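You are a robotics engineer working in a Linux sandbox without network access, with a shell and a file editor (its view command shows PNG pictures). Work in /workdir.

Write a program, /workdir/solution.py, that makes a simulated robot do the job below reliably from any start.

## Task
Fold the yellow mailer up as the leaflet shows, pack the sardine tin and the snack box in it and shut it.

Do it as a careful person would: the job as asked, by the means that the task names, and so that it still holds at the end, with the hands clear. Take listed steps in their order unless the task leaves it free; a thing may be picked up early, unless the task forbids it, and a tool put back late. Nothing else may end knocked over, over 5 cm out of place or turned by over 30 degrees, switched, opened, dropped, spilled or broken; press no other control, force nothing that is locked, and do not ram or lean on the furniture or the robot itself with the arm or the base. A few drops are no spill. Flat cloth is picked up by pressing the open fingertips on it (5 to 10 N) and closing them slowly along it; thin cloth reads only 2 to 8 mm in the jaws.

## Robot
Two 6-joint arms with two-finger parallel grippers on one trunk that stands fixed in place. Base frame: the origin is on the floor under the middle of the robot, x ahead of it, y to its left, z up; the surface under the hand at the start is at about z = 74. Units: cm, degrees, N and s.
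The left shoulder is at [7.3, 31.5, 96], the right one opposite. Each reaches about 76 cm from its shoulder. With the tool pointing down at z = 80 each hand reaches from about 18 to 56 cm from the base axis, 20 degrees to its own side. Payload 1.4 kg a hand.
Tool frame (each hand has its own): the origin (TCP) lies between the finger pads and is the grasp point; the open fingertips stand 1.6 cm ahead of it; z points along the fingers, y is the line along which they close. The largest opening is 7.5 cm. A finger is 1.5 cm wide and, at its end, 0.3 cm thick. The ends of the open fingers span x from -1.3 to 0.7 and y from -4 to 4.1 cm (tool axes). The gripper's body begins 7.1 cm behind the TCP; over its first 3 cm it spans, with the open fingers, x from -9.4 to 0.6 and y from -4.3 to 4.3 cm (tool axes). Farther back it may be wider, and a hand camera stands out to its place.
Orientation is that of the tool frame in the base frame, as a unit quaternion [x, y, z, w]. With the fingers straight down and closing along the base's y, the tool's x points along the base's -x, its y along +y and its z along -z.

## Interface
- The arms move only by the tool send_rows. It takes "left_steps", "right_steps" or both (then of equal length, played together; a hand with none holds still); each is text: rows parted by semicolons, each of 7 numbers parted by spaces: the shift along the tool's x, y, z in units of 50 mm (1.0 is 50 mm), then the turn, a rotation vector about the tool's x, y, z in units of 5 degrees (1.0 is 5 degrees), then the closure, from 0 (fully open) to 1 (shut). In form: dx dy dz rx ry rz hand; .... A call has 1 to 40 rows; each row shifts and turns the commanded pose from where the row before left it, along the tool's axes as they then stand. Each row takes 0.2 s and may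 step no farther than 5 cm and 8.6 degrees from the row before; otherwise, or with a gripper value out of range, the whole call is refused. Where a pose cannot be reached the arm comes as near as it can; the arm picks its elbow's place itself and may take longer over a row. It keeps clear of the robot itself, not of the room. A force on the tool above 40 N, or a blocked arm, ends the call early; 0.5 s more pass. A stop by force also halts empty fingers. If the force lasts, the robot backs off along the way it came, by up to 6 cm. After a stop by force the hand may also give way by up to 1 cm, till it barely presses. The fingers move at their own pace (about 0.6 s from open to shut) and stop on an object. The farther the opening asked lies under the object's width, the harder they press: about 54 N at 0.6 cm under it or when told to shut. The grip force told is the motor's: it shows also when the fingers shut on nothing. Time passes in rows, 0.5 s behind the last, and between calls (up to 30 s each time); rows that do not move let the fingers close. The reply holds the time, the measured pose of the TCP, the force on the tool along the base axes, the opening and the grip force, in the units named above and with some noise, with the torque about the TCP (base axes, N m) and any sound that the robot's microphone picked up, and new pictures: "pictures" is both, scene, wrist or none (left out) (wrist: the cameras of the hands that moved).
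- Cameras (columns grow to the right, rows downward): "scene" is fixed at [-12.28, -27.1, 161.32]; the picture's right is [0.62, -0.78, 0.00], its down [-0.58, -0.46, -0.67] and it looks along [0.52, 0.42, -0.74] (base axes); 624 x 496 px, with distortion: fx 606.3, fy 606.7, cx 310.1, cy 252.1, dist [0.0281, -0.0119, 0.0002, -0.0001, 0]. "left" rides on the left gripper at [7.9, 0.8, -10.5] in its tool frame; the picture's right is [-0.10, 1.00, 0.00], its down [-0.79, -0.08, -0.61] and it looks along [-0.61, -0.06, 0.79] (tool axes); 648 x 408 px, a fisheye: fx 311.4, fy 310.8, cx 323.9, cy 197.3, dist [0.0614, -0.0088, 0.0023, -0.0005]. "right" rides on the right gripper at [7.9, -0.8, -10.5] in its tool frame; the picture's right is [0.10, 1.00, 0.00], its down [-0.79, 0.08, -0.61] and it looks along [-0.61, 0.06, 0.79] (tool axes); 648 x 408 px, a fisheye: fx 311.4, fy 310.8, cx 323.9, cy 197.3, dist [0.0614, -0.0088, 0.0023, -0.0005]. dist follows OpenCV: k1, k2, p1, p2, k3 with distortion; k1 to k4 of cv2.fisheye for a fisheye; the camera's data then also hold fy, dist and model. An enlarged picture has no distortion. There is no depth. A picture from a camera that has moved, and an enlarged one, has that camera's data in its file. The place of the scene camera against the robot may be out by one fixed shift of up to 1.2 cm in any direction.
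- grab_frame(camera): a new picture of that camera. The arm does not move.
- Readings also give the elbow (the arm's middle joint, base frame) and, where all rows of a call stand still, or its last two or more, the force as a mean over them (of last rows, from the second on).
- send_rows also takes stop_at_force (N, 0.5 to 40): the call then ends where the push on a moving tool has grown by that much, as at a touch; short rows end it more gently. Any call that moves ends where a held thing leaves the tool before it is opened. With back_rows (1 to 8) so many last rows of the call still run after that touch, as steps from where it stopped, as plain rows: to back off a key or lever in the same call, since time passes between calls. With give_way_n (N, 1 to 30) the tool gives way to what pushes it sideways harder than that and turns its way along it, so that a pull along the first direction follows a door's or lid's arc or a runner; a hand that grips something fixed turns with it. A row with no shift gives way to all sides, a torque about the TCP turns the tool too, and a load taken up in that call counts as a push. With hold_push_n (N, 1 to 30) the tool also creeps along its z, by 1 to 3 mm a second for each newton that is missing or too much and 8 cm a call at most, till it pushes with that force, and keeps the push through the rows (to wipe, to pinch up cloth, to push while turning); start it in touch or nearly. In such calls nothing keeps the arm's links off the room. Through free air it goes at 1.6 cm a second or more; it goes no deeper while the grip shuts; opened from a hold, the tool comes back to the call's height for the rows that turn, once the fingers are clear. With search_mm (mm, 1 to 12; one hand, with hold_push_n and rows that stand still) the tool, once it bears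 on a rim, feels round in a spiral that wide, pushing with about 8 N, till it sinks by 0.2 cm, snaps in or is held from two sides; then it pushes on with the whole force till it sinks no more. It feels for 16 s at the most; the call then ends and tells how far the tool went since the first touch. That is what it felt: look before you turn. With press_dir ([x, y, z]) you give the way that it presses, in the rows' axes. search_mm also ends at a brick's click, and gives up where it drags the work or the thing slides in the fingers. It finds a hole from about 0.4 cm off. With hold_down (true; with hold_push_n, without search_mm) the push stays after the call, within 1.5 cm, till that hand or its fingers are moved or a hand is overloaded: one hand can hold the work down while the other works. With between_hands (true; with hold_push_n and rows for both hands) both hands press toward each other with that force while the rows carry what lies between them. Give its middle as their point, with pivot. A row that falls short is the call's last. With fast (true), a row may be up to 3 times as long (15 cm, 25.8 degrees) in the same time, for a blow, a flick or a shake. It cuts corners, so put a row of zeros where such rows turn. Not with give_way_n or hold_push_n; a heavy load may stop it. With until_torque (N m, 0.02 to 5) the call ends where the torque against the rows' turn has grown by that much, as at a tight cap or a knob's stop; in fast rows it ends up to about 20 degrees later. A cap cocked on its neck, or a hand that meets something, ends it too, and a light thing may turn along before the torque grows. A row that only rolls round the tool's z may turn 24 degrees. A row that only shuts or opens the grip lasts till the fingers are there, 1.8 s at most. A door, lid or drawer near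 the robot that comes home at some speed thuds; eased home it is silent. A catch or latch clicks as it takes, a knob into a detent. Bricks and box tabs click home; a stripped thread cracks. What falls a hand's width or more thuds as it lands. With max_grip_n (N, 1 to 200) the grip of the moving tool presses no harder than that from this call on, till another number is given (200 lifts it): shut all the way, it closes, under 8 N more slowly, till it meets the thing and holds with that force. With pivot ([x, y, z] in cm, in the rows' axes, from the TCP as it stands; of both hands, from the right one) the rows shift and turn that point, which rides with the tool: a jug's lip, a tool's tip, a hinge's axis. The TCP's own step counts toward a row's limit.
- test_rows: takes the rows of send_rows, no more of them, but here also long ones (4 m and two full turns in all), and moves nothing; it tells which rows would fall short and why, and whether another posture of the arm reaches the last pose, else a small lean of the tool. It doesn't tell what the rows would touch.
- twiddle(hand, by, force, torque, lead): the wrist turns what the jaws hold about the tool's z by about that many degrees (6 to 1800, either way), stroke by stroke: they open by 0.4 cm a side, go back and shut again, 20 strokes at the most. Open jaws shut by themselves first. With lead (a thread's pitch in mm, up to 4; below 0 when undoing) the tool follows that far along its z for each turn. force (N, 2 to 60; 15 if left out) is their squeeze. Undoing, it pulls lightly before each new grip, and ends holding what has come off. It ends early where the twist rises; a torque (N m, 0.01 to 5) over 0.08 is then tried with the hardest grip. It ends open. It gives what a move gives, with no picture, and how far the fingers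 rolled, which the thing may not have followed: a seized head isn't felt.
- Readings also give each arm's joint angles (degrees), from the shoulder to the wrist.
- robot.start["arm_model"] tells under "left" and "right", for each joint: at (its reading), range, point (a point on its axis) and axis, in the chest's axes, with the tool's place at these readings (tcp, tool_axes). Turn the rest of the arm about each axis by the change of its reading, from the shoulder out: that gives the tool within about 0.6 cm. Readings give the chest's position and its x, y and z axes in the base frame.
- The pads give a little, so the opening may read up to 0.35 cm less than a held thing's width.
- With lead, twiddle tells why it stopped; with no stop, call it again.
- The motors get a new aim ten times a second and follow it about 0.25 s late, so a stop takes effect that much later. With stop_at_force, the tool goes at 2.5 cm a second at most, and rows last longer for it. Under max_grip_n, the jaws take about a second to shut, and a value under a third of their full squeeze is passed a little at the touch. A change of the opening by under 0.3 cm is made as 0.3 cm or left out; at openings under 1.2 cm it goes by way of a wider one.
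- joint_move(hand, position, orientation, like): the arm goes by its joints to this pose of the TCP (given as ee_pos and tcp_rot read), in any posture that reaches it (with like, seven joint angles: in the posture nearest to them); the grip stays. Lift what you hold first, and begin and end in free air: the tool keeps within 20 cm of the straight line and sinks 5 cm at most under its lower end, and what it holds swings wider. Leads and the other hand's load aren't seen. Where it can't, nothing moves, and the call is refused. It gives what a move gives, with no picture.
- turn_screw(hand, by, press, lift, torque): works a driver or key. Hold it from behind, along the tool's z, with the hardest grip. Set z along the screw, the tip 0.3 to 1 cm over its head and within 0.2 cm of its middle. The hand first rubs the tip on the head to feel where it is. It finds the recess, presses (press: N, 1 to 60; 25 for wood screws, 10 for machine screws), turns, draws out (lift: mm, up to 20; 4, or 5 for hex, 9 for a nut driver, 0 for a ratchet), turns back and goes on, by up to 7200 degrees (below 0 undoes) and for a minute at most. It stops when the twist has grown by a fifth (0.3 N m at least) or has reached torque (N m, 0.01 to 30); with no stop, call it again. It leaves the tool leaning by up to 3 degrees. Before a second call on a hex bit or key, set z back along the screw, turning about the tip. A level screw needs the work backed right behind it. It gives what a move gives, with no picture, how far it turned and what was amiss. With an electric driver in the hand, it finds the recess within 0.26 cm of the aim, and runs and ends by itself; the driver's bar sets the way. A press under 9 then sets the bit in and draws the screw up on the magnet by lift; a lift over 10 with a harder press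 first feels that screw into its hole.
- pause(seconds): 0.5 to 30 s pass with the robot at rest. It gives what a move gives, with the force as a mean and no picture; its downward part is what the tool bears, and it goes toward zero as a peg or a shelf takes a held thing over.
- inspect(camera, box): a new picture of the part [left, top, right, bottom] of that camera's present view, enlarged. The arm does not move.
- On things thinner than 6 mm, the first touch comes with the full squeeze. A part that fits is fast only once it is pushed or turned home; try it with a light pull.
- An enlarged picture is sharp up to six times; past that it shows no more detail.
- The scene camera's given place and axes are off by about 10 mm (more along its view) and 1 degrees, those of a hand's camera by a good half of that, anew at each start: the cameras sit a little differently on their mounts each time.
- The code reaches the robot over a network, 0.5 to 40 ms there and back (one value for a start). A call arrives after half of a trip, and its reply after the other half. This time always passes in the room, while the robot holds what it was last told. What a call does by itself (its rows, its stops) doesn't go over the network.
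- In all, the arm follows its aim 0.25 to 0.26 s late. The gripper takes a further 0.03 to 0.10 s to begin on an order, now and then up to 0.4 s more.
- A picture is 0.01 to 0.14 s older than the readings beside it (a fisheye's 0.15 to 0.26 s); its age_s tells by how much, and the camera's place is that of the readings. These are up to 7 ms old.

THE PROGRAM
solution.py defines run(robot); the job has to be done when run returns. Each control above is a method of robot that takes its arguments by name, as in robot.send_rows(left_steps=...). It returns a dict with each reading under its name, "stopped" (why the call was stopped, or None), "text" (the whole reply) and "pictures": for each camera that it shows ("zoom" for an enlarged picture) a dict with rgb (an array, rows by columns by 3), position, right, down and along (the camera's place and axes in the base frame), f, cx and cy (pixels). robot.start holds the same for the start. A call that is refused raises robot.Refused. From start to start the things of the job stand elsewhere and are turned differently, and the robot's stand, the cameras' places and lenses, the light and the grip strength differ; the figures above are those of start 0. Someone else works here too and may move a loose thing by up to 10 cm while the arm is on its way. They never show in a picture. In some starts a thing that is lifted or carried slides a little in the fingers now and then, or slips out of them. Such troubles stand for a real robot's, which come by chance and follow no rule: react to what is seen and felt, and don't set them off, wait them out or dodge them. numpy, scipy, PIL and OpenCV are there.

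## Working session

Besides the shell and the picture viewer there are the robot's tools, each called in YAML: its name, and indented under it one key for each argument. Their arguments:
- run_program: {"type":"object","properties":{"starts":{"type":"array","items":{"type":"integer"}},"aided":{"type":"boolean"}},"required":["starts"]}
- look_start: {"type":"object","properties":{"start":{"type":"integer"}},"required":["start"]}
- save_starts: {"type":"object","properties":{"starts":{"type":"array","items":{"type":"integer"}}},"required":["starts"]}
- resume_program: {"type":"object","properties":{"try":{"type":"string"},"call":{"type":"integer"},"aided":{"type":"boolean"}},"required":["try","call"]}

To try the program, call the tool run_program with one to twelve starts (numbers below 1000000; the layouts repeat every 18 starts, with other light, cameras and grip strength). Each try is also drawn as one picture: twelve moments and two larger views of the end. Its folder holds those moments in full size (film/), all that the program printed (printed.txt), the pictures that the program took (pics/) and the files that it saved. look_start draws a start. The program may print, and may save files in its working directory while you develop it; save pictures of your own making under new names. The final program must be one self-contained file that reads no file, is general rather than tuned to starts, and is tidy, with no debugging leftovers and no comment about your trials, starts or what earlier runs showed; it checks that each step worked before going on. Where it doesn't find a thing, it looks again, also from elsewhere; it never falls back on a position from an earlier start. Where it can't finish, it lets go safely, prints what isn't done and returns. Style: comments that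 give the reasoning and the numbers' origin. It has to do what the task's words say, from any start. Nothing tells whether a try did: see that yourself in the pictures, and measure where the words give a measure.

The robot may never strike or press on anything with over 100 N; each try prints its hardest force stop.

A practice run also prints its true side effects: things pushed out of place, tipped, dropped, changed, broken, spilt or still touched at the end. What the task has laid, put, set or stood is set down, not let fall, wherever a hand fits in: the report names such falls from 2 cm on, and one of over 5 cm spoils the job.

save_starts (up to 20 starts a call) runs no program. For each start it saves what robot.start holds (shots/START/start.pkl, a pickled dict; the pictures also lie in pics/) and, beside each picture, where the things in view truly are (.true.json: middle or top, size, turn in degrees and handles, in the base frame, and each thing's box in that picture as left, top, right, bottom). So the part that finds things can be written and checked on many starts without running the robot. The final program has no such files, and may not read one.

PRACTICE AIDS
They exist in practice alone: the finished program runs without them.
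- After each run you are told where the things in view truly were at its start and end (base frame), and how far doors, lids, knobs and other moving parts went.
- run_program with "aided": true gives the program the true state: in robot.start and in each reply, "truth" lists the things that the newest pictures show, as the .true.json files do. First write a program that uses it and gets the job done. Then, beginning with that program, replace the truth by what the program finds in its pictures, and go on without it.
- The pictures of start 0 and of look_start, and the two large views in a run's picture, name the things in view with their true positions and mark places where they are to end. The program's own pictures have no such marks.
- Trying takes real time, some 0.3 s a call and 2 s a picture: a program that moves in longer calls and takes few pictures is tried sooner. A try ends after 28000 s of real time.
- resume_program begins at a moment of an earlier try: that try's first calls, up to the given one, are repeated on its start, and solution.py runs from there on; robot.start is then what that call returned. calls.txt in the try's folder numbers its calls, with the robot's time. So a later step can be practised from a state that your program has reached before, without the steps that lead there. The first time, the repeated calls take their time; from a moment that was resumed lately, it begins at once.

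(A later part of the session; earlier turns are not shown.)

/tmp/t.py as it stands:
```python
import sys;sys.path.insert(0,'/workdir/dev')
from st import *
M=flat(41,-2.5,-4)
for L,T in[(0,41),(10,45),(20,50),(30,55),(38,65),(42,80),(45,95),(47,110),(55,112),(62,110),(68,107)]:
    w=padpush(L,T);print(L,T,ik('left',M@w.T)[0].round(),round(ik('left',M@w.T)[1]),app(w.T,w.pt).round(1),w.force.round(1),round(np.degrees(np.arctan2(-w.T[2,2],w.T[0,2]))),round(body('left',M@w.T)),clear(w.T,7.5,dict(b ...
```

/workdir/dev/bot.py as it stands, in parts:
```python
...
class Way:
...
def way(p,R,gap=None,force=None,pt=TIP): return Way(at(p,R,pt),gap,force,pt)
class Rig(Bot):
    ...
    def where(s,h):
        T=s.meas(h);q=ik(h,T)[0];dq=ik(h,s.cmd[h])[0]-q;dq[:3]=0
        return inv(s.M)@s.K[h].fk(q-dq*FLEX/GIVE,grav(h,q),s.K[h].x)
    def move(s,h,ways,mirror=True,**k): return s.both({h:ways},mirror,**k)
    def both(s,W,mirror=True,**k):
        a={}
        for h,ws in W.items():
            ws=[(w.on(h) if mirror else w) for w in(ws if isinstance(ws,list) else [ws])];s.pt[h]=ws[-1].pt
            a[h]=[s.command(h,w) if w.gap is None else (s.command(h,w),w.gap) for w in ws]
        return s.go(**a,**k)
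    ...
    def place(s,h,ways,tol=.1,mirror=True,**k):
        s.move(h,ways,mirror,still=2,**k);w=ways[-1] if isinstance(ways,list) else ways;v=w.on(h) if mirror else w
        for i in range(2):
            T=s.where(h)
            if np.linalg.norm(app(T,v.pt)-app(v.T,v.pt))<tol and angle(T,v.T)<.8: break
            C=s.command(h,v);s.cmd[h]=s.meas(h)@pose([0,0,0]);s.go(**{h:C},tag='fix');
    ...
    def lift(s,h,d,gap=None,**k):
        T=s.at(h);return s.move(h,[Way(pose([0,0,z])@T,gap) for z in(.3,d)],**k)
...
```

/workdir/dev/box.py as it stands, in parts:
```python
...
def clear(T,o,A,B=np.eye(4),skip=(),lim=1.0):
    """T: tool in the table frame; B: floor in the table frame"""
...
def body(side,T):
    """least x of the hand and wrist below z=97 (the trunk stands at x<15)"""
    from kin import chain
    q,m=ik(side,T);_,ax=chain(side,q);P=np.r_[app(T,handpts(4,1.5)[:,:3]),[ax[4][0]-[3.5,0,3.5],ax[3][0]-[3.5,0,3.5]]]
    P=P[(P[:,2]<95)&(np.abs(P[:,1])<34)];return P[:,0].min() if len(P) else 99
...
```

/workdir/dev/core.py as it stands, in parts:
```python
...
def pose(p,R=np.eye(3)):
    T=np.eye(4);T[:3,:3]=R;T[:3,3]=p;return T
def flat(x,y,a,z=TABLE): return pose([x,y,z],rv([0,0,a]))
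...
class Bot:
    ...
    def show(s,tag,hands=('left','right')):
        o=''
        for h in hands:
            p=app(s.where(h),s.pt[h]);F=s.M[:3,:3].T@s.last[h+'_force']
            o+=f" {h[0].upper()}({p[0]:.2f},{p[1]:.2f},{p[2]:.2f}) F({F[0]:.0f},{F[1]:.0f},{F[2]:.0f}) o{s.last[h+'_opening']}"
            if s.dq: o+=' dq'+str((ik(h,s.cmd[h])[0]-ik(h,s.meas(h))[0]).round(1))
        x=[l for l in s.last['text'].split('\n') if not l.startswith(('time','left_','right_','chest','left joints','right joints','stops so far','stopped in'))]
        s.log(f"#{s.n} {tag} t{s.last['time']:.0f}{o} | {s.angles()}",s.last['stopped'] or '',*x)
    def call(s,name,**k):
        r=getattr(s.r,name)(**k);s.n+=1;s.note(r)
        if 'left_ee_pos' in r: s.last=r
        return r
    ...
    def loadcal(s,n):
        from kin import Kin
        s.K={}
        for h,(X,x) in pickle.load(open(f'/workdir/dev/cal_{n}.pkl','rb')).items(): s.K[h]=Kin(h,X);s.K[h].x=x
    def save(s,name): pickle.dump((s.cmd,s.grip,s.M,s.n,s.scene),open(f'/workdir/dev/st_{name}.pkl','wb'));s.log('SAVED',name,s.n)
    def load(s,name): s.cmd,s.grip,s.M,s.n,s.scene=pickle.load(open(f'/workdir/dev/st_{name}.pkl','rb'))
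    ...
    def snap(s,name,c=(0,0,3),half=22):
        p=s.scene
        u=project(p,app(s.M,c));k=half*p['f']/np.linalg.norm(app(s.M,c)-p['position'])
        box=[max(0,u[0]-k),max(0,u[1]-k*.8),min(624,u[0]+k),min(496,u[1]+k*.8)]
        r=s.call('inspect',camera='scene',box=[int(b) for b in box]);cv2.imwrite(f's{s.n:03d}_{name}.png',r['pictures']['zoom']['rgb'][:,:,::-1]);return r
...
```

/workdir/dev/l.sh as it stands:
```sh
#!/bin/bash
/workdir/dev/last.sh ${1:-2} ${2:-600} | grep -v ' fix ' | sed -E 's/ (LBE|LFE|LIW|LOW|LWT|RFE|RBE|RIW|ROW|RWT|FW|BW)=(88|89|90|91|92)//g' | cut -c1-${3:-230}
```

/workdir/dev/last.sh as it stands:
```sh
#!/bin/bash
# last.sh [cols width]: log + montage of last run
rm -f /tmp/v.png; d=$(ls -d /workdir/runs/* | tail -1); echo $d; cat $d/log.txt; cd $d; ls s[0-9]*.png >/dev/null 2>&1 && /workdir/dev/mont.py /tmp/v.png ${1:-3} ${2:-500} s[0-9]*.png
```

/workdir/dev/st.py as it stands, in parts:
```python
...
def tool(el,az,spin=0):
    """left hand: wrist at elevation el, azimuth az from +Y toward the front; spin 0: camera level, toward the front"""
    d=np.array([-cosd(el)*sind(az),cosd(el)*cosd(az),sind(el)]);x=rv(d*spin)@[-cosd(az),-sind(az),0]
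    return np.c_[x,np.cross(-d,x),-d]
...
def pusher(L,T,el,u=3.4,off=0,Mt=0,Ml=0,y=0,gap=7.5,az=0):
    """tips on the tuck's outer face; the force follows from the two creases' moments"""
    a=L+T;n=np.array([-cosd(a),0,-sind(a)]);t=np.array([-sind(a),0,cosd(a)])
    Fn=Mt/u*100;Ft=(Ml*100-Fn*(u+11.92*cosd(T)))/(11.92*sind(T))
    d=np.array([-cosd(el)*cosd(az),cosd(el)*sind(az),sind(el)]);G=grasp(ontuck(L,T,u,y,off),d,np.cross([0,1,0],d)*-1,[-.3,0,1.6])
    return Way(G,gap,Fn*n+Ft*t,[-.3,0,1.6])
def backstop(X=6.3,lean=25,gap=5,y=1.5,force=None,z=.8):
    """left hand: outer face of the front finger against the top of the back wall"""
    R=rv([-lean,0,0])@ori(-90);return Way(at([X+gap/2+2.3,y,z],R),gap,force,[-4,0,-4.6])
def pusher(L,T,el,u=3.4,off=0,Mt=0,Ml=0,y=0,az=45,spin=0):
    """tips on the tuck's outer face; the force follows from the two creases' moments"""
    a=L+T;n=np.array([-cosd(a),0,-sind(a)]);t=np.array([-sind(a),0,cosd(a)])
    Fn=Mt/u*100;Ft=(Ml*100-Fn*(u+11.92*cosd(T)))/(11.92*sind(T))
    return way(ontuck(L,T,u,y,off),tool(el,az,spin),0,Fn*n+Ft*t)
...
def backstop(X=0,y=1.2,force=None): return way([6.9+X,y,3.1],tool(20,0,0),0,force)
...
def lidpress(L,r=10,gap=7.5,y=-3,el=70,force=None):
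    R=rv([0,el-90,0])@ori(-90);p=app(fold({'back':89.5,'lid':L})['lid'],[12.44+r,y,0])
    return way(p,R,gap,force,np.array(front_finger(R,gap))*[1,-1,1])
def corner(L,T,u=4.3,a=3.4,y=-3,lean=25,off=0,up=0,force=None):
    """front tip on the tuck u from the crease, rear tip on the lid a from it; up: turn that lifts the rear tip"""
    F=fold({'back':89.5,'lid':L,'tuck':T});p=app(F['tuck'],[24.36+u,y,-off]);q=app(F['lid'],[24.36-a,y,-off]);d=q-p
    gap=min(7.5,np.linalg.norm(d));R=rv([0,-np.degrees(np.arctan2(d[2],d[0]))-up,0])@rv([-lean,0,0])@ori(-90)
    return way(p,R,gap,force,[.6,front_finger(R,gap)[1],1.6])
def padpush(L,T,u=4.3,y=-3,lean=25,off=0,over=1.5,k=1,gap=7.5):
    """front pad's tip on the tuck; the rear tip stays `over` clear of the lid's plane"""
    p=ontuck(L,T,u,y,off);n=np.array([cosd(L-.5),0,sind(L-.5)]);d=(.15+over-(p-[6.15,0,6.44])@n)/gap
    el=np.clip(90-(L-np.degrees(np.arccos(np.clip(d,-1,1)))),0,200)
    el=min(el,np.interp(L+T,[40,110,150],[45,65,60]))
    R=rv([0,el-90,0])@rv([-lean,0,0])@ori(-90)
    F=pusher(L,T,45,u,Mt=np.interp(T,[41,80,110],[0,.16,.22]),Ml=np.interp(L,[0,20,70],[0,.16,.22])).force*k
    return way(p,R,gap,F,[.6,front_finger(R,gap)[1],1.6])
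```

```bash
cd /workdir/dev; sed -i 's/np.interp(L+T,\[40,110,150\],\[45,65,60\])/np.interp(L+T,[40,110,150],[45,70,80])/' st.py; python3 /tmp/t.py; cat > exp.py <<'E'
from st import *
def run(robot):
    b=Rig(robot);b.load('n');b.loadcal(15);h='right';g='left';b.box()
    b.move(g,[way([-3,8,26],tool(45,25,-30),7.5),padpush(0,41,off=3)],tag='near');b.place(g,padpush(0,41,off=1),tag='at')
    bias=np.zeros(3);x0=app(b.where(h),TIP)[0]
    for L,T in[(10,45),(20,50),(30,55),(37,65),(41,80),(44,95),(46,110),(54,112),(61,110),(67,107)]:
        w=padpush(L,T)
        for i in range(1 if L<37 else 2):
            b.both({g:Way(pose(bias)@w.T,w.gap,w.force,w.pt),h:backstop(force=np.array([-max(0,w.force[0]),0,0]))},tag=f'{L,T} {app(w.T,w.pt).round(1)}',step=.7,turn=3,still=1)
            e=app(w.T,w.pt)-app(b.where(g),w.pt)+[app(b.where(h),TIP)[0]-x0,0,0];bias=np.clip(bias+.7*e,-2,2)
            if np.linalg.norm(e)<.25: break
        if T==110 and L<50: b.cam(g,'b')
    b.cam(g,'c');b.save('o');b.log(bias)
    b.move(g,lidpress(72,9.5,el=62),tag='take',step=.7,turn=3);b.cam(g,'d')
    for L,f in((80,2),(88,3),(90,6),(90,12)):
        b.both({g:lidpress(L,9.5,el=50,force=np.array([0,0,-f])),h:backstop()},tag=f'press{L}',step=.7,turn=3,still=3)
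    b.call('pause',seconds=5);b.lift(g,6);b.call('pause',seconds=10);b.show('rest');b.cam(g,'e')
    b.snap('end',(0,0,8),22)
E
```

```text
0 41 [-48.  22.  90.  18.   8.  60.] 58 [ 3.6 -3.  21.7] [-0.  0.  0.] 45 99 {'tuck': '0.0@-h0x-0'}
10 45 [-50.  21.  92.  22.   7.  56.] 62 [ 0.8 -3.  20.8] [-0.5  0.  -0.1] 50 99 {'tuck': '0.0@-h0x-0'}
20 50 [-51.  20.  93.  25.   5.  53.] 63 [-1.7 -3.  19.3] [-0.9  0.  -0.6] 56 40 {'tuck': '0.0@-h0x-0'}
30 55 [-51.  21.  95.  27.   2.  50.] 61 [-3.9 -3.  17.4] [-0.4  0.  -1.3] 61 36 {'tuck': '0.0@-h0x0'}
38 65 [-51.  24.  94.  29.  -2.  48.] 59 [-5.3 -3.  15.1] [ 0.8  0.  -2.2] 68 33 {'tuck': '0.0@-h0x1'}
42 80 [-49.  28.  91.  32.  -6.  47.] 56 [-5.4 -3.  13.2] [ 2.3  0.  -2.9] 73 32 {'tuck': '0.0@-h0x1'}
45 95 [-47.  32.  87.  34. -10.  47.] 54 [-5.1 -3.  11.8] [ 3.1  0.  -3.1] 78 33 {'tuck': '0.0@-h0x1'}
47 110 [-46.  36.  84.  36. -12.  48.] 52 [-4.3 -3.  10.8] [ 4.1  0.  -3.5] 80 34 {'tuck': '0.0@-h0x1'}
55 112 [-47.  34.  91.  28.  -9.  48.] 60 [-4.6 -3.   9.2] [ 4.6  0.  -3. ] 76 32 {'lid': '1.5@+h0x1', 'tuck': '0.0@-h0x1'}
62 110 [-50.  30. 102.  15.  -3.  48.] 70 [-5.1 -3.   7.9] [ 4.8  0.  -2.5] 68 30 {'front': '1.5@-h0x1', 'lid': '1.5@+h0x1', 'tuck': '0.0@-h0x1'}
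68 107 [-53.  28. 110.   4.   3.  49.] 65 [-5.4 -3.   6.7] [ 4.8  0.  -2. ] 62 28 {'front': '0.5@-h0x1', 'lid': '1.5@+h0x1', 'tuck': '0.0@-h0x1'}
```

resume_program:
  try: "052_start15"
  call: 322
  aided: true

```text
start 15: the program ran to its end; ended at 630 s after 32 calls; force stops 0; side effects: none; picture: runs/057_start15/film.png
truly, at the start (base frame, cm): yellow mailer middle [41.2, 0.2, 74.1], turned -81.0 degrees; sardine tin middle [54.1, 31.5, 75.0], turned -29.0 degrees; yellow mailer inside top [41.6, 0.2, 74.3], turned -81.0 degrees; snack box middle [59.5, -28.3, 75.0], turned 142.0 degrees; saltine stack middle [50.2, 48.2, 78.3], turned -83.0 degrees; tomato paste can middle [50.2, 57.0, 78.3], turned -83.0 degrees; saltine stack middle [59.0, 57.0, 78.3], turned -97.0 degrees; salsa jar middle [59.0, 48.2, 78.0], turned -97.0 degrees; drying sachet pack middle [54.2, -51.0, 79.2], turned -83.0 degrees; storage caddy middle [56.2, 74.5, 77.0], turned -90.0 degrees; yellow mailer left inner wall middle [38.1, 20.4, 74.1], turned to 0.0 degrees (shut 90.0, open 0.0); tomato paste can middle [67.8, 48.2, 78.3], turned -97.0 degrees; salsa jar middle [67.8, 57.0, 78.0], turned -83.0 degrees; yellow mailer right inner wall middle [44.4, -20.0, 74.1], turned to 0.0 degrees (shut 90.0, open 0.0); yellow mailer left wall top middle [38.6, 17.0, 74.1], turned to 0.0 degrees (shut 90.0, open 0.0); yellow mailer right front ear middle [34.1, -13.8, 74.1], turned to -0.0 degrees (shut 90.0, open 0.0)
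truly, at the end (base frame, cm): yellow mailer middle [36.1, -2.6, 74.1], turned -93.0 degrees; sardine tin middle [35.5, -2.8, 75.3], turned -96.0 degrees; yellow mailer inside top [36.5, -2.6, 74.3], turned -93.0 degrees; snack box middle [35.2, -2.4, 77.3], turned 90.0 degrees; yellow mailer tuck flap middle [33.7, -2.5, 90.8], turned to 66.4 degrees (shut 90.0, open 0.0); yellow mailer lid middle [39.3, -2.8, 85.7], turned to 26.7 degrees (shut 90.0, open 0.0); yellow mailer back wall middle [42.2, -2.9, 77.3], turned to 91.2 degrees (shut 90.0, open 0.0); yellow mailer right lid wing middle [36.7, -11.7, 84.7], turned to 93.3 degrees (shut 90.0, open 0.0); yellow mailer right wall top middle [35.6, -12.6, 80.4], turned to 90.5 degrees (shut 90.0, open 0.0); yellow mailer right back ear middle [38.9, -12.8, 77.1], turned to 89.6 degrees (shut 90.0, open 0.0); yellow mailer left lid wing middle [37.7, 6.4, 84.7], turned to 93.4 degrees (shut 90.0, open 0.0); yellow mailer front wall middle [30.0, -2.3, 77.3], turned to 90.2 degrees (shut 90.0, open 0.0); yellow mailer right inner wall middle [35.6, -12.2, 77.3], turned to 88.8 degrees (shut 90.0, open 0.0); yellow mailer right outer wall middle [35.6, -12.9, 77.3], turned to 89.6 degrees (shut 90.0, open 0.0); yellow mailer left wall top middle [36.6, 7.4, 80.5], turned to 89.7 degrees (shut 90.0, open 0.0); yellow mailer left inner wall middle [36.6, 7.0, 77.4], turned to 89.6 degrees (shut 90.0, open 0.0)
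truly, parts that move: yellow mailer left inner wall turns from 90 (shut) to 0 (open) degrees: 0 at the start, 0 to 89.6 on the way, 89.6 at the end; yellow mailer right inner wall turns from 90 (shut) to 0 (open) degrees: 0 at the start, 0 to 88.8 on the way, 88.8 at the end; yellow mailer left wall top turns from 90 (shut) to 0 (open) degrees: 0 at the start, 0 to 89.7 on the way, 89.7 at the end; yellow mailer right front ear turns from 90 (shut) to 0 (open) degrees: -0 at the start, -0 to 89.5 on the way, 89.5 at the end; yellow mailer back wall turns from 90 (shut) to 0 (open) degrees: 89.6 at the start, 89.6 to 91.2 on the way, 91.2 at the end; yellow mailer lid turns from 90 (shut) to 0 (open) degrees: 1.2 at the start, 1.2 to 47.2 on the way, 26.7 at the end; yellow mailer right outer wall turns from 90 (shut) to 0 (open) degrees: 89.6 at the start, 89.6 to 89.6 on the way, 89.6 at the end; yellow mailer right wall top turns from 90 (shut) to 0 (open) degrees: 90.6 at the start, 90.5 to 90.6 on the way, 90.5 at the end
```

```bash
cd /workdir; dev/l.sh 3 480
```

```text
/workdir/runs/057_start15
#323 near t580 L(6.12,-3.01,23.86) F(-0,0,1) o7.5 | L=1 RWING=93 TF=41 M=[40.9, -2.5, 74.1],-4,t0 
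#324 at t581 L(4.46,-3.04,21.58) F(1,-2,-0) o7.5 | L=1 RWING=93 TF=41 M=[40.9, -2.5, 74.1],-4,t0 
#327 (10, 45) [ 0.8 -3.  20.8] t584 L(1.34,-3.02,21.25) F(6,-6,3) o7.47 R(6.77,-1.06,3.18) F(1,1,-1) o0.0 | L=7 RWING=93 TF=45 M=[40.9, -2.5, 74.1],-4,t0 
#328 (20, 50) [-1.7 -3.  19.3] t586 L(-1.53,-3.09,19.73) F(2,-1,2) o7.47 R(6.76,-1.07,3.20) F(1,-0,-0) o0.0 | L=16 RWING=93 TF=53 M=[40.8, -2.5, 74.2],-4,t1 
#329 (30, 55) [-3.9 -3.  17.4] t588 L(-3.96,-3.08,17.39) F(1,2,1) o7.47 R(6.76,-1.07,3.19) F(2,1,-0) o0.0 | L=29 RWING=93 TF=58 M=[40.8, -2.5, 74.2],-4,t0 
#330 (37, 65) [-5.1 -3.  15.3] t589 L(-5.37,-2.90,15.23) F(-2,0,2) o7.5 R(6.74,-1.06,3.15) F(1,-0,-0) o0.0 | L=38 RWING=93 TF=63 M=[40.8, -2.5, 74.1],-4,t0 
#331 (41, 80) [-5.3 -3.  13.5] t591 L(-5.90,-2.91,13.07) F(-5,2,2) o7.5 R(6.63,-0.92,3.09) F(1,-0,1) o0.0 | LWING=94 L=44 RWING=93 TF=77 M=[40.8, -2.5, 74.1],-4,t0 
#332 (41, 80) [-5.3 -3.  13.5] t592 L(-5.88,-2.88,13.15) F(-4,1,4) o7.5 R(6.65,-0.93,3.09) F(3,2,-1) o0.0 | LWING=94 L=44 RWING=93 TF=77 M=[40.8, -2.5, 74.1],-4,t0 
#333 (44, 95) [-5. -3. 12.] t593 L(-4.91,-2.90,11.97) F(-6,2,2) o7.5 R(6.63,-0.93,3.05) F(3,1,-1) o0.0 | LWING=94 L=44 RWING=93 TF=101 M=[40.8, -2.6, 74.1],-4,t0 
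#334 (46, 110) [-4.2 -3.  10.9] t594 L(-3.64,-2.94,11.00) F(-4,1,3) o7.5 R(6.66,-0.94,3.02) F(4,2,-0) o0.0 | LWING=94 L=41 RWING=93 TF=123 M=[40.7, -2.6, 74.1],-4,t0 
#335 (46, 110) [-4.2 -3.  10.9] t595 L(-3.57,-2.93,10.68) F(-0,-2,3) o7.5 R(6.64,-0.94,3.02) F(4,2,-1) o0.0 | LWING=94 L=38 RWING=93 TF=125 M=[40.7, -2.6, 74.1],-4,t0 
#337 (54, 112) [-4.6 -3.   9.4] t596 L(-2.80,-2.61,9.45) F(2,-0,0) o7.5 R(5.58,-1.03,2.95) F(-0,-1,0) o0.0 | LWING=93 L=21 RWING=93 TF=74 M=[39.7, -2.6, 74.1],-4,t0 
#338 (54, 112) [-4.6 -3.   9.4] t598 L(-3.38,-2.87,9.26) F(2,-0,0) o7.5 R(5.45,-1.04,3.00) F(1,-0,0) o0.0 | LWING=93 L=23 RWING=93 TF=73 M=[39.6, -2.6, 74.1],-4,t0 
#339 (61, 110) [-5.  -3.   8.1] t599 L(-3.97,-3.07,8.72) F(1,-1,0) o7.5 R(4.99,-0.86,3.27) F(1,-0,-0) o0.0 | LWING=93 L=25 RWING=93 TF=74 M=[39.1, -2.5, 74.1],-4,t0 
#340 (61, 110) [-5.  -3.   8.1] t600 L(-3.99,-3.07,8.61) F(1,-1,1) o7.5 R(4.99,-0.86,3.27) F(2,-0,0) o0.0 | LWING=93 L=25 RWING=93 TF=75 M=[39.1, -2.5, 74.1],-4,t0 
#341 (67, 107) [-5.4 -3.   6.9] t601 L(-4.25,-3.11,7.51) F(1,-1,2) o7.5 R(4.98,-0.85,3.27) F(2,-1,0) o0.0 | LWING=93 L=33 RWING=93 TF=75 M=[39.1, -2.5, 74.1],-4,t0 
#342 (67, 107) [-5.4 -3.   6.9] t602 L(-4.23,-3.11,7.45) F(0,0,2) o7.5 R(4.98,-0.85,3.27) F(1,-1,-0) o0.0 | LWING=93 L=33 RWING=93 TF=76 M=[39.1, -2.5, 74.1],-4,t0 
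SAVED o 343
[-2.         -0.35963127 -1.42244129]
#344 take t604 L(-1.67,-3.19,11.19) F(-2,6,1) o7.5 | LWING=93 L=34 RWING=93 TF=70 M=[36.3, -2.6, 74.1],-3,t0 
#346 press80 t606 L(-2.34,-3.19,10.29) F(2,-0,5) o7.5 R(6.62,-1.05,3.13) F(-0,1,-0) o0.0 | LWING=93 L=45 RWING=93 TF=75 M=[36.2, -2.6, 74.1],-3,t0 
#347 press88 t608 L(-2.31,-3.17,10.08) F(0,2,11) o7.44 R(6.63,-1.04,3.13) F(-1,-0,0) o0.0 | LWING=93 L=47 RWING=93 TF=75 M=[36.2, -2.6, 74.1],-3,t0 
#348 press90 t610 L(-2.20,-3.19,10.17) F(-0,1,16) o7.41 R(6.63,-1.04,3.14) F(-1,0,0) o0.0 | LWING=93 L=47 RWING=93 TF=76 M=[36.2, -2.6, 74.1],-3,t0 
#349 press90 t612 L(-2.02,-3.14,10.18) F(-1,2,22) o7.41 R(6.63,-1.05,3.14) F(-0,0,-0) o0.0 | LWING=93 L=47 RWING=93 TF=76 M=[36.2, -2.6, 74.1],-3,t0 
#351  t620 L(-4.57,-3.13,13.49) F(-0,1,-2) o7.5 | LWING=93 L=27 RWING=93 TF=66 M=[36.1, -2.6, 74.1],-3,t0 
#352 rest t630 L(-4.56,-3.14,13.49) F(1,0,-0) o7.5 R(6.67,-1.06,3.18) F(0,1,0) o0.0 | LWING=93 L=27 RWING=93 TF=66 M=[36.1, -2.6, 74.1],-3,t0 
```

View /tmp/v.png

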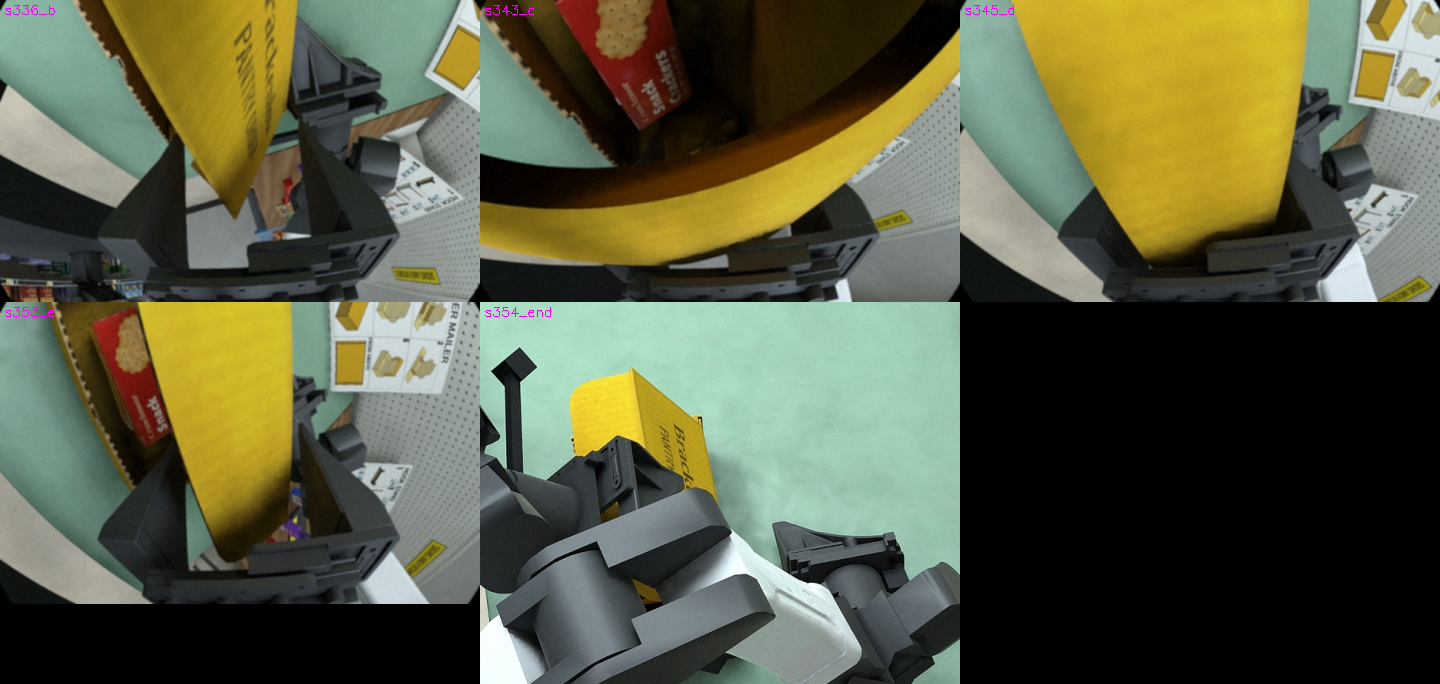

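```bash
cd /workdir/dev; cat >> st.py <<'E'
def shutway(L,T,up=0,off=0,u=4.,a=4.,k=.8):
    F=pusher(L,T,45,u,Mt=np.interp(T,[41,80,110],[0,.16,.22]),Ml=np.interp(L,[0,20,70],[0,.16,.22])).force*k
    return corner(L,T,u,a,off=off,up=up,force=F)
SHUT=[(10,45,85),(20,50,70),(29,55,55),(35,65,40),(39,80,22),(42,95,8),(45,107,0),(53,108,0),(61,108,0),(67,106,0)]
E
cat > /tmp/t.py <<'E'
import sys;sys.path.insert(0,'/workdir/dev')
from st import *
M=flat(41,-2.5,-4)
for L,T,up in SHUT:
    w=shutway(L,T,up);print(L,T,ik('left',M@w.T)[0].round(),round(ik('left',M@w.T)[1]),app(w.T,w.pt).round(1),round(w.gap,1),w.force.round(1),round(np.degrees(np.arctan2(-w.T[2,2],w.T[0,2]))),round(body('left',M@w.T)),clear(w.T,w.gap,dict(back=89.5,lid=L,tuck=T,front=90,outL=90,topL=90,inL=90,outR=90,topR=90,inR=90,feL=90,feR=90,beL=90,beR=90,wingL=93,wingR=93),lim=1.6))
E
python3 /tmp/t.py; cat > exp.py <<'E'
from st import *
def run(robot):
    b=Rig(robot);b.load('n');b.loadcal(15);h='right';g='left';b.box()
    b.move(g,[way([-3,8,26],tool(45,25,-30),7.5),shutway(0,41,100,off=3)],tag='near');b.place(g,shutway(0,41,100,off=1),tag='at')
    bias=np.zeros(3);x0=app(b.where(h),TIP)[0]
    for L,T,up in SHUT:
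        w=shutway(L,T,up)
        for i in range(1 if L<35 else 2):
            b.both({g:Way(pose(bias)@w.T,w.gap,w.force,w.pt),h:backstop(force=np.array([-max(0,w.force[0]),0,0]))},tag=f'{L,T} {app(w.T,w.pt).round(1)}',step=.7,turn=3,still=1)
            e=app(w.T,w.pt)-app(b.where(g),w.pt)+[app(b.where(h),TIP)[0]-x0,0,0];bias=np.clip(bias+.5*e,-2,2)
            if np.linalg.norm(e)<.35: break
        if T==107: b.cam(g,'b')
    b.cam(g,'c');b.save('o');b.log(bias)
    if b.truth['lid']['now']<55: return
    b.both({g:lidpress(69,8.5,el=58),h:backstop()},tag='take',step=.7,turn=3);b.cam(g,'d')
    for L,f in((80,2),(88,3),(90,6),(90,12)):
        b.both({g:lidpress(L,9.5,el=60,force=np.array([0,0,-f])),h:backstop()},tag=f'press{L}',step=.7,turn=3,still=3)
    b.call('pause',seconds=5);b.lift(g,6);b.call('pause',seconds=10);b.show('rest');b.cam(g,'e')
    b.snap('end',(0,0,8),22)
E
```

```text
10 45 [-46.  29.  74.  40.  -2.  53.] 48 [ 1.1 -3.  20.6] 7.5 [-0.4  0.  -0.1] 63 99 {'tuck': '0.0@-h0x-0'}
20 50 [-48.  27.  81.  38.  -3.  51.] 50 [-1.5 -3.  19.2] 7.4 [-0.7  0.  -0.5] 66 40 {'tuck': '0.0@-h0x0'}
29 55 [-48.  26.  85.  37.  -4.  49.] 51 [-3.4 -3.  17.5] 7.2 [-0.2  0.  -1.1] 69 37 {'tuck': '0.0@-h0x0'}
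35 65 [-48.  28.  86.  37.  -7.  48.] 51 [-4.5 -3.  15.8] 6.9 [ 0.7  0.  -1.9] 73 34 {'tuck': '0.0@-h0x1'}
39 80 [-47.  32.  83.  41. -11.  47.] 47 [-4.8 -3.  14. ] 6.3 [ 1.9  0.  -2.6] 80 34 {'lid': '1.5@+h0x1', 'tuck': '0.0@-h0x1'}
42 95 [-46.  35.  81.  42. -14.  47.] 46 [-4.6 -3.  12.6] 5.6 [ 2.6  0.  -2.8] 83 34 {'lid': '0.5@+h0x1', 'tuck': '0.0@-h0x1'}
45 107 [-46.  35.  84.  39. -13.  47.] 49 [-4.2 -3.  11.5] 5.0 [ 3.2  0.  -3. ] 82 33 {'lid': '0.0@+h0x1', 'tuck': '0.0@-h0x1'}
53 108 [-49.  30.  97.  24.  -7.  47.] 64 [-4.7 -3.  10. ] 4.9 [ 3.7  0.  -2.6] 74 31 {'lid': '0.0@+h0x1', 'tuck': '0.0@-h0x1'}
61 108 [-52.  27. 107.  11.  -0.  47.] 68 [-5.1 -3.   8.4] 4.9 [ 4.   0.  -2.2] 66 28 {'lid': '0.0@+h0x1', 'tuck': '0.0@-h0x1'}
67 106 [-54.  27. 113.   2.   4.  48.] 62 [-5.4 -3.   7.2] 5.1 [ 4.1  0.  -1.8] 60 27 {'front': '0.8@-h0x1', 'lid': '0.0@+h0x1', 'tuck': '0.0@-h0x1'}
```

resume_program:
  try: "052_start15"
  call: 322
  aided: true

```text
start 15: the program ran to its end; ended at 601 s after 20 calls; force stops 0; side effects: mailer back is still touched; mailer lid is still touched; mailer flap is still touched; picture: runs/058_start15/film.png
truly, at the start (base frame, cm): yellow mailer middle [41.2, 0.2, 74.1], turned -81.0 degrees; sardine tin middle [54.1, 31.5, 75.0], turned -29.0 degrees; yellow mailer inside top [41.6, 0.2, 74.3], turned -81.0 degrees; snack box middle [59.5, -28.3, 75.0], turned 142.0 degrees; saltine stack middle [50.2, 48.2, 78.3], turned -83.0 degrees; tomato paste can middle [50.2, 57.0, 78.3], turned -83.0 degrees; saltine stack middle [59.0, 57.0, 78.3], turned -97.0 degrees; salsa jar middle [59.0, 48.2, 78.0], turned -97.0 degrees; drying sachet pack middle [54.2, -51.0, 79.2], turned -83.0 degrees;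 storage caddy middle [56.2, 74.5, 77.0], turned -90.0 degrees; yellow mailer left inner wall middle [38.1, 20.4, 74.1], turned to 0.0 degrees (shut 90.0, open 0.0); tomato paste can middle [67.8, 48.2, 78.3], turned -97.0 degrees; salsa jar middle [67.8, 57.0, 78.0], turned -83.0 degrees; yellow mailer right inner wall middle [44.4, -20.0, 74.1], turned to 0.0 degrees (shut 90.0, open 0.0); yellow mailer left wall top middle [38.6, 17.0, 74.1], turned to 0.0 degrees (shut 90.0, open 0.0); yellow mailer right front ear middle [34.1, -13.8, 74.1], turned to -0.0 degrees (shut 90.0, open 0.0)
truly, at the end (base frame, cm): yellow mailer middle [40.1, -2.5, 74.1], turned -93.0 degrees; sardine tin middle [39.5, -2.6, 75.3], turned -96.0 degrees; snack box middle [39.1, -2.2, 77.3], turned 90.0 degrees; yellow mailer back wall middle [46.2, -2.8, 77.3], turned to 91.2 degrees (shut 90.0, open 0.0); yellow mailer tuck flap middle [36.5, -2.3, 84.8], turned to 126.1 degrees (shut 90.0, open 0.0); yellow mailer lid middle [41.3, -2.6, 84.0], turned to 52.0 degrees (shut 90.0, open 0.0); yellow mailer right lid wing middle [39.3, -11.5, 82.2], turned to 93.3 degrees (shut 90.0, open 0.0); yellow mailer front wall middle [34.0, -2.1, 77.3], turned to 89.4 degrees (shut 90.0, open 0.0); yellow mailer right wall top middle [39.6, -12.5, 80.4], turned to 90.5 degrees (shut 90.0, open 0.0); yellow mailer right inner wall middle [39.6, -12.1, 77.3], turned to 88.8 degrees (shut 90.0, open 0.0); yellow mailer right outer wall middle [39.5, -12.8, 77.3], turned to 89.6 degrees (shut 90.0, open 0.0); yellow mailer right front ear middle [36.1, -12.3, 77.2], turned to 89.5 degrees (shut 90.0, open 0.0); yellow mailer left lid wing middle [40.4, 6.6, 82.2], turned to 93.4 degrees (shut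 90.0, open 0.0); yellow mailer left wall top middle [40.7, 7.5, 80.5], turned to 89.7 degrees (shut 90.0, open 0.0); yellow mailer left inner wall middle [40.7, 7.1, 77.4], turned to 89.6 degrees (shut 90.0, open 0.0); yellow mailer left outer wall middle [40.7, 7.8, 77.3], turned to 89.6 degrees (shut 90.0, open 0.0)
truly, parts that move: yellow mailer left inner wall turns from 90 (shut) to 0 (open) degrees: 0 at the start, 0 to 89.6 on the way, 89.6 at the end; yellow mailer right inner wall turns from 90 (shut) to 0 (open) degrees: 0 at the start, 0 to 88.8 on the way, 88.8 at the end; yellow mailer left wall top turns from 90 (shut) to 0 (open) degrees: 0 at the start, 0 to 89.7 on the way, 89.7 at the end; yellow mailer right front ear turns from 90 (shut) to 0 (open) degrees: -0 at the start, -0 to 89.5 on the way, 89.5 at the end; yellow mailer back wall turns from 90 (shut) to 0 (open) degrees: 89.6 at the start, 89.6 to 91.2 on the way, 91.2 at the end; yellow mailer lid turns from 90 (shut) to 0 (open) degrees: 1.2 at the start, 1.2 to 52 on the way, 52 at the end; yellow mailer right outer wall turns from 90 (shut) to 0 (open) degrees: 89.6 at the start, 89.6 to 89.6 on the way, 89.6 at the end; yellow mailer right wall top turns from 90 (shut) to 0 (open) degrees: 90.6 at the start, 90.5 to 90.6 on the way, 90.5 at the end
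```

```bash
cd /workdir; dev/l.sh 3 480
```

```text
/workdir/runs/058_start15
#323 near t579 L(6.28,-3.02,23.46) F(-6,5,-3) o7.5 | L=1 RWING=93 TF=41 M=[40.9, -2.5, 74.1],-4,t0 
#324 at t580 L(4.65,-3.02,21.58) F(2,-2,1) o7.5 | L=1 RWING=93 TF=41 M=[40.9, -2.5, 74.1],-4,t0 
#327 (10, 45) [ 1.1 -3.  20.6] t584 L(1.51,-3.16,21.16) F(2,-2,2) o7.5 R(6.87,-1.02,3.27) F(2,1,-2) o0.0 | L=7 RWING=93 TF=44 M=[40.9, -2.5, 74.1],-4,t0 
#328 (20, 50) [-1.5 -3.  19.2] t586 L(-1.00,-3.16,19.70) F(3,-2,2) o7.47 R(6.86,-1.02,3.27) F(1,0,-1) o0.0 | L=16 RWING=93 TF=53 M=[40.9, -2.5, 74.2],-4,t0 
#329 (29, 55) [-3.4 -3.  17.5] t587 L(-3.26,-3.14,17.69) F(-0,2,1) o7.47 R(6.86,-1.02,3.27) F(2,1,-1) o0.0 | L=26 RWING=93 TF=59 M=[40.9, -2.5, 74.1],-4,t0 
#330 (35, 65) [-4.5 -3.  15.8] t589 L(-4.57,-3.01,15.96) F(-3,1,2) o7.07 R(6.72,-1.01,3.23) F(1,-0,-0) o0.0 | L=34 RWING=93 TF=64 M=[40.9, -2.5, 74.1],-4,t0 
#331 (39, 80) [-4.8 -3.  14. ] t590 L(-5.42,-2.95,13.85) F(-4,1,3) o6.29 R(6.69,-0.97,3.15) F(1,1,-1) o0.0 | LWING=94 L=41 RWING=93 TF=76 M=[40.8, -2.5, 74.1],-4,t0 
#332 (39, 80) [-4.8 -3.  14. ] t591 L(-5.47,-2.96,13.78) F(-4,1,3) o6.29 R(6.69,-0.97,3.15) F(2,1,-0) o0.0 | LWING=94 L=41 RWING=93 TF=76 M=[40.8, -2.5, 74.1],-4,t0 
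#333 (42, 95) [-4.6 -3.  12.6] t592 L(-5.00,-2.99,12.60) F(-4,1,3) o5.64 R(6.66,-0.99,3.10) F(2,1,-1) o0.0 | LWING=94 L=42 RWING=93 TF=94 M=[40.8, -2.5, 74.1],-4,t0 
#334 (45, 107) [-4.2 -3.  11.5] t594 L(-4.23,-2.97,11.55) F(-4,1,4) o4.99 R(6.73,-0.97,3.10) F(4,2,-1) o0.0 | LWING=94 L=44 RWING=93 TF=113 M=[40.8, -2.5, 74.1],-4,t0 
#336 (53, 108) [-4.7 -3.  10. ] t595 L(-4.02,-2.86,9.70) F(-1,-1,3) o4.99 R(6.70,-0.94,3.09) F(2,0,0) o0.0 | LWING=94 L=47 RWING=93 TF=123 M=[40.8, -2.5, 74.1],-4,t0 
#337 (53, 108) [-4.7 -3.  10. ] t596 L(-3.96,-2.89,9.79) F(0,-1,2) o4.99 R(6.70,-0.94,3.09) F(2,-0,0) o0.0 | LWING=94 L=46 RWING=93 TF=123 M=[40.8, -2.5, 74.1],-4,t0 
#338 (61, 108) [-5.1 -3.   8.4] t597 L(-4.03,-2.98,9.01) F(1,-1,3) o4.99 R(6.41,-0.99,3.09) F(1,0,-0) o0.0 | LWING=94 L=48 RWING=93 TF=126 M=[40.5, -2.6, 74.1],-4,t0 
#339 (61, 108) [-5.1 -3.   8.4] t598 L(-4.11,-3.12,8.94) F(1,-1,2) o4.99 R(6.38,-0.99,3.10) F(2,1,0) o0.0 | LWING=94 L=48 RWING=93 TF=126 M=[40.5, -2.6, 74.1],-4,t0 
#340 (67, 106) [-5.4 -3.   7.2] t600 L(-4.73,-3.16,8.19) F(2,-3,0) o4.99 R(5.98,-0.92,3.19) F(2,-0,-1) o0.0 | LWING=93 L=52 RWING=93 TF=126 M=[40.1, -2.5, 74.1],-3,t0 
#341 (67, 106) [-5.4 -3.   7.2] t601 L(-4.72,-3.11,8.05) F(0,0,3) o4.99 R(5.98,-0.92,3.19) F(2,1,0) o0.0 | LWING=93 L=52 RWING=93 TF=126 M=[40.1, -2.5, 74.1],-3,t0 
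SAVED o 342
[-2.          0.2312942  -1.74757782]
```

View /tmp/v.png

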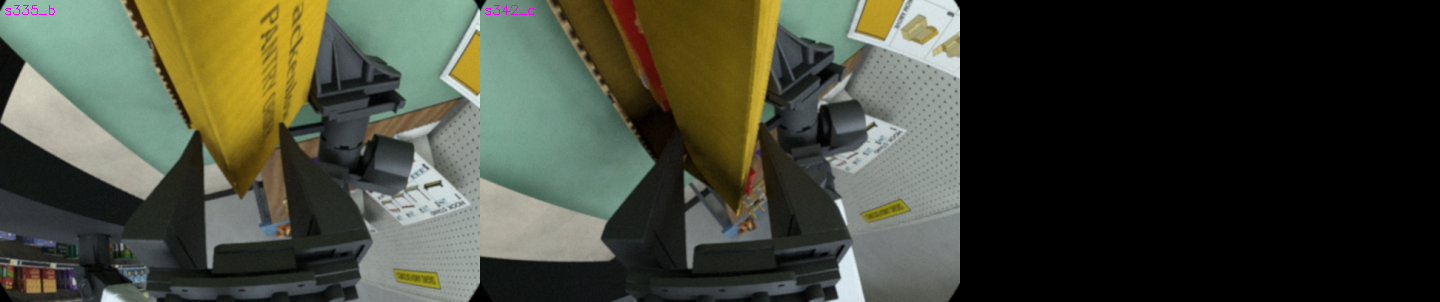

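```bash
cd /workdir/dev; cat > exp.py <<'E'
from st import *
def run(robot):
    b=Rig(robot);b.load('o');b.loadcal(15);h='right';g='left';b.box();b.show('start')
    T0=b.where(g);H=pose([6.15,0,6.44]);b.pt[g]=shutway(52,120).pt
    for d in(0,5,10,15):
        b.both({g:Way(pose([-.05*d,0,0])@H@pose([0,0,0],rv([0,-d,0]))@inv(H)@T0,5,np.array([0,0,-1.5]),b.pt[g]),h:backstop(X=.3)},tag=f'rot{d}',step=.7,turn=3,still=2)
    b.cam(g,'c')
    if b.truth['lid']['now']<55: return
    b.both({g:lidpress(66,8.5,el=55)},tag='take',step=.7,turn=3);b.cam(g,'d')
    for L,f in((80,2),(88,3),(90,6),(90,12)):
        b.both({g:lidpress(L,9.5,el=60,force=np.array([0,0,-f]))},tag=f'press{L}',step=.7,turn=3,still=3)
    b.call('pause',seconds=5);b.lift(g,6);b.call('pause',seconds=10);b.show('rest');b.cam(g,'e')
    b.snap('end',(0,0,8),22)
E
```

```text
(no output)
```

resume_program:
  try: "058_start15"
  call: 342
  aided: true

```text
start 15: the program ran to its end; ended at 635 s after 16 calls; force stops 0; side effects: none; picture: runs/059_start15/film.png
truly, at the start (base frame, cm): yellow mailer middle [41.2, 0.2, 74.1], turned -81.0 degrees; sardine tin middle [54.1, 31.5, 75.0], turned -29.0 degrees; yellow mailer inside top [41.6, 0.2, 74.3], turned -81.0 degrees; snack box middle [59.5, -28.3, 75.0], turned 142.0 degrees; saltine stack middle [50.2, 48.2, 78.3], turned -83.0 degrees; tomato paste can middle [50.2, 57.0, 78.3], turned -83.0 degrees; saltine stack middle [59.0, 57.0, 78.3], turned -97.0 degrees; salsa jar middle [59.0, 48.2, 78.0], turned -97.0 degrees; drying sachet pack middle [54.2, -51.0, 79.2], turned -83.0 degrees; storage caddy middle [56.2, 74.5, 77.0], turned -90.0 degrees; yellow mailer left inner wall middle [38.1, 20.4, 74.1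], turned to 0.0 degrees (shut 90.0, open 0.0); tomato paste can middle [67.8, 48.2, 78.3], turned -97.0 degrees; salsa jar middle [67.8, 57.0, 78.0], turned -83.0 degrees; yellow mailer right inner wall middle [44.4, -20.0, 74.1], turned to 0.0 degrees (shut 90.0, open 0.0); yellow mailer left wall top middle [38.6, 17.0, 74.1], turned to 0.0 degrees (shut 90.0, open 0.0); yellow mailer right front ear middle [34.1, -13.8, 74.1], turned to -0.0 degrees (shut 90.0, open 0.0)
truly, at the end (base frame, cm): yellow mailer middle [38.5, -2.3, 74.1], turned -94.0 degrees; sardine tin middle [38.2, -2.4, 75.3], turned -97.0 degrees; snack box middle [37.8, -2.1, 77.3], turned 90.0 degrees; yellow mailer tuck flap middle [35.2, -2.1, 89.4], turned to 74.4 degrees (shut 90.0, open 0.0); yellow mailer back wall middle [44.6, -2.8, 77.3], turned to 91.2 degrees (shut 90.0, open 0.0); yellow mailer lid middle [41.2, -2.5, 85.4], turned to 33.0 degrees (shut 90.0, open 0.0); yellow mailer right lid wing middle [38.6, -11.4, 84.2], turned to 93.3 degrees (shut 90.0, open 0.0); yellow mailer right inner wall middle [37.9, -12.0, 77.3], turned to 88.8 degrees (shut 90.0, open 0.0); yellow mailer right outer wall middle [37.8, -12.7, 77.3], turned to 89.6 degrees (shut 90.0, open 0.0); yellow mailer right wall top middle [37.8, -12.3, 80.4], turned to 90.5 degrees (shut 90.0, open 0.0); yellow mailer front wall middle [32.4, -1.9, 77.3], turned to 89.3 degrees (shut 90.0, open 0.0); yellow mailer left lid wing middle [39.8, 6.7, 84.2], turned to 93.4 degrees (shut 90.0, open 0.0); yellow mailer left inner wall middle [39.2, 7.3, 77.4], turned to 89.6 degrees (shut 90.0, open 0.0); yellow mailer left wall top middle [39.2, 7.7, 80.5], turned to 89.7 degrees (shut 90.0, open 0.0); yellow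 mailer left outer wall middle [39.3, 8.0, 77.3], turned to 89.6 degrees (shut 90.0, open 0.0); yellow mailer left front ear middle [35.8, 7.9, 77.2], turned to 89.5 degrees (shut 90.0, open 0.0)
truly, parts that move: yellow mailer left inner wall turns from 90 (shut) to 0 (open) degrees: 0 at the start, 0 to 89.6 on the way, 89.6 at the end; yellow mailer right inner wall turns from 90 (shut) to 0 (open) degrees: 0 at the start, 0 to 88.8 on the way, 88.8 at the end; yellow mailer left wall top turns from 90 (shut) to 0 (open) degrees: 0 at the start, 0 to 89.7 on the way, 89.7 at the end; yellow mailer right front ear turns from 90 (shut) to 0 (open) degrees: -0 at the start, -0 to 89.5 on the way, 89.5 at the end; yellow mailer back wall turns from 90 (shut) to 0 (open) degrees: 89.6 at the start, 89.6 to 91.2 on the way, 91.2 at the end; yellow mailer lid turns from 90 (shut) to 0 (open) degrees: 1.2 at the start, 1.2 to 59.8 on the way, 33 at the end; yellow mailer right outer wall turns from 90 (shut) to 0 (open) degrees: 89.6 at the start, 89.6 to 89.6 on the way, 89.6 at the end; yellow mailer right wall top turns from 90 (shut) to 0 (open) degrees: 90.6 at the start, 90.5 to 90.6 on the way, 90.5 at the end
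```

```bash
cd /workdir; dev/l.sh 2 600
```

```text
/workdir/runs/059_start15
#342 start t601 L(-1.92,-3.33,9.71) F(-0,0,3) o4.99 R(6.86,-0.96,3.20) F(2,0,0) o0.0 | LWING=93 L=52 RWING=93 TF=126 M=[40.1, -2.5, 74.1],-3,t0  taken
#343 rot0 t602 L(-3.54,-3.01,8.36) F(0,-1,0) o4.99 R(7.00,-1.14,3.10) F(-1,-0,-1) o0.0 | LWING=93 L=52 RWING=93 TF=126 M=[40.1, -2.5, 74.1],-3,t0 
#344 rot5 t604 L(-3.77,-3.02,8.01) F(1,-0,2) o4.99 R(7.00,-1.14,3.10) F(0,-0,0) o0.0 | LWING=93 L=53 RWING=93 TF=126 M=[40.1, -2.5, 74.1],-3,t0 
#345 rot10 t605 L(-3.69,-3.05,7.44) F(3,1,3) o5.02 R(7.00,-1.14,3.10) F(-0,0,0) o0.0 | LWING=93 L=56 RWING=93 TF=126 M=[40.0, -2.5, 74.1],-3,t0 
#346 rot15 t606 L(-3.97,-3.06,6.72) F(1,1,2) o5.02 R(7.00,-1.14,3.10) F(-1,1,-0) o0.0 | LWING=93 L=60 RWING=93 TF=125 M=[39.7, -2.4, 74.1],-3,t0 
#348 take t609 L(-0.72,-3.29,11.31) F(-0,4,2) o7.28 | LWING=93 L=51 RWING=93 TF=75 M=[39.1, -2.4, 74.1],-3,t0 
#350 press80 t611 L(-1.13,-3.29,11.15) F(2,0,6) o7.28 | LWING=93 L=54 RWING=93 TF=74 M=[38.8, -2.4, 74.2],-4,t0 
#351 press88 t613 L(-1.11,-3.21,11.15) F(3,-1,11) o7.25 | LWING=93 L=54 RWING=93 TF=74 M=[38.8, -2.4, 74.2],-4,t0 
#352 press90 t615 L(-0.98,-3.17,11.27) F(1,0,16) o7.41 | LWING=93 L=52 RWING=93 TF=74 M=[38.8, -2.4, 74.2],-4,t0 
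#353 press90 t617 L(-0.92,-2.97,11.26) F(2,1,22) o7.38 | LWING=93 L=53 RWING=93 TF=74 M=[38.8, -2.4, 74.2],-4,t0 
#355  t624 L(-3.94,-2.92,15.04) F(0,2,-2) o7.5 | LWING=93 L=33 RWING=93 TF=74 M=[38.5, -2.3, 74.1],-4,t0 
#356 rest t635 L(-3.95,-2.89,15.02) F(0,1,-0) o7.5 R(7.05,-1.12,3.14) F(-1,0,0) o0.0 | LWING=93 L=33 RWING=93 TF=74 M=[38.5, -2.3, 74.1],-4,t0 
```

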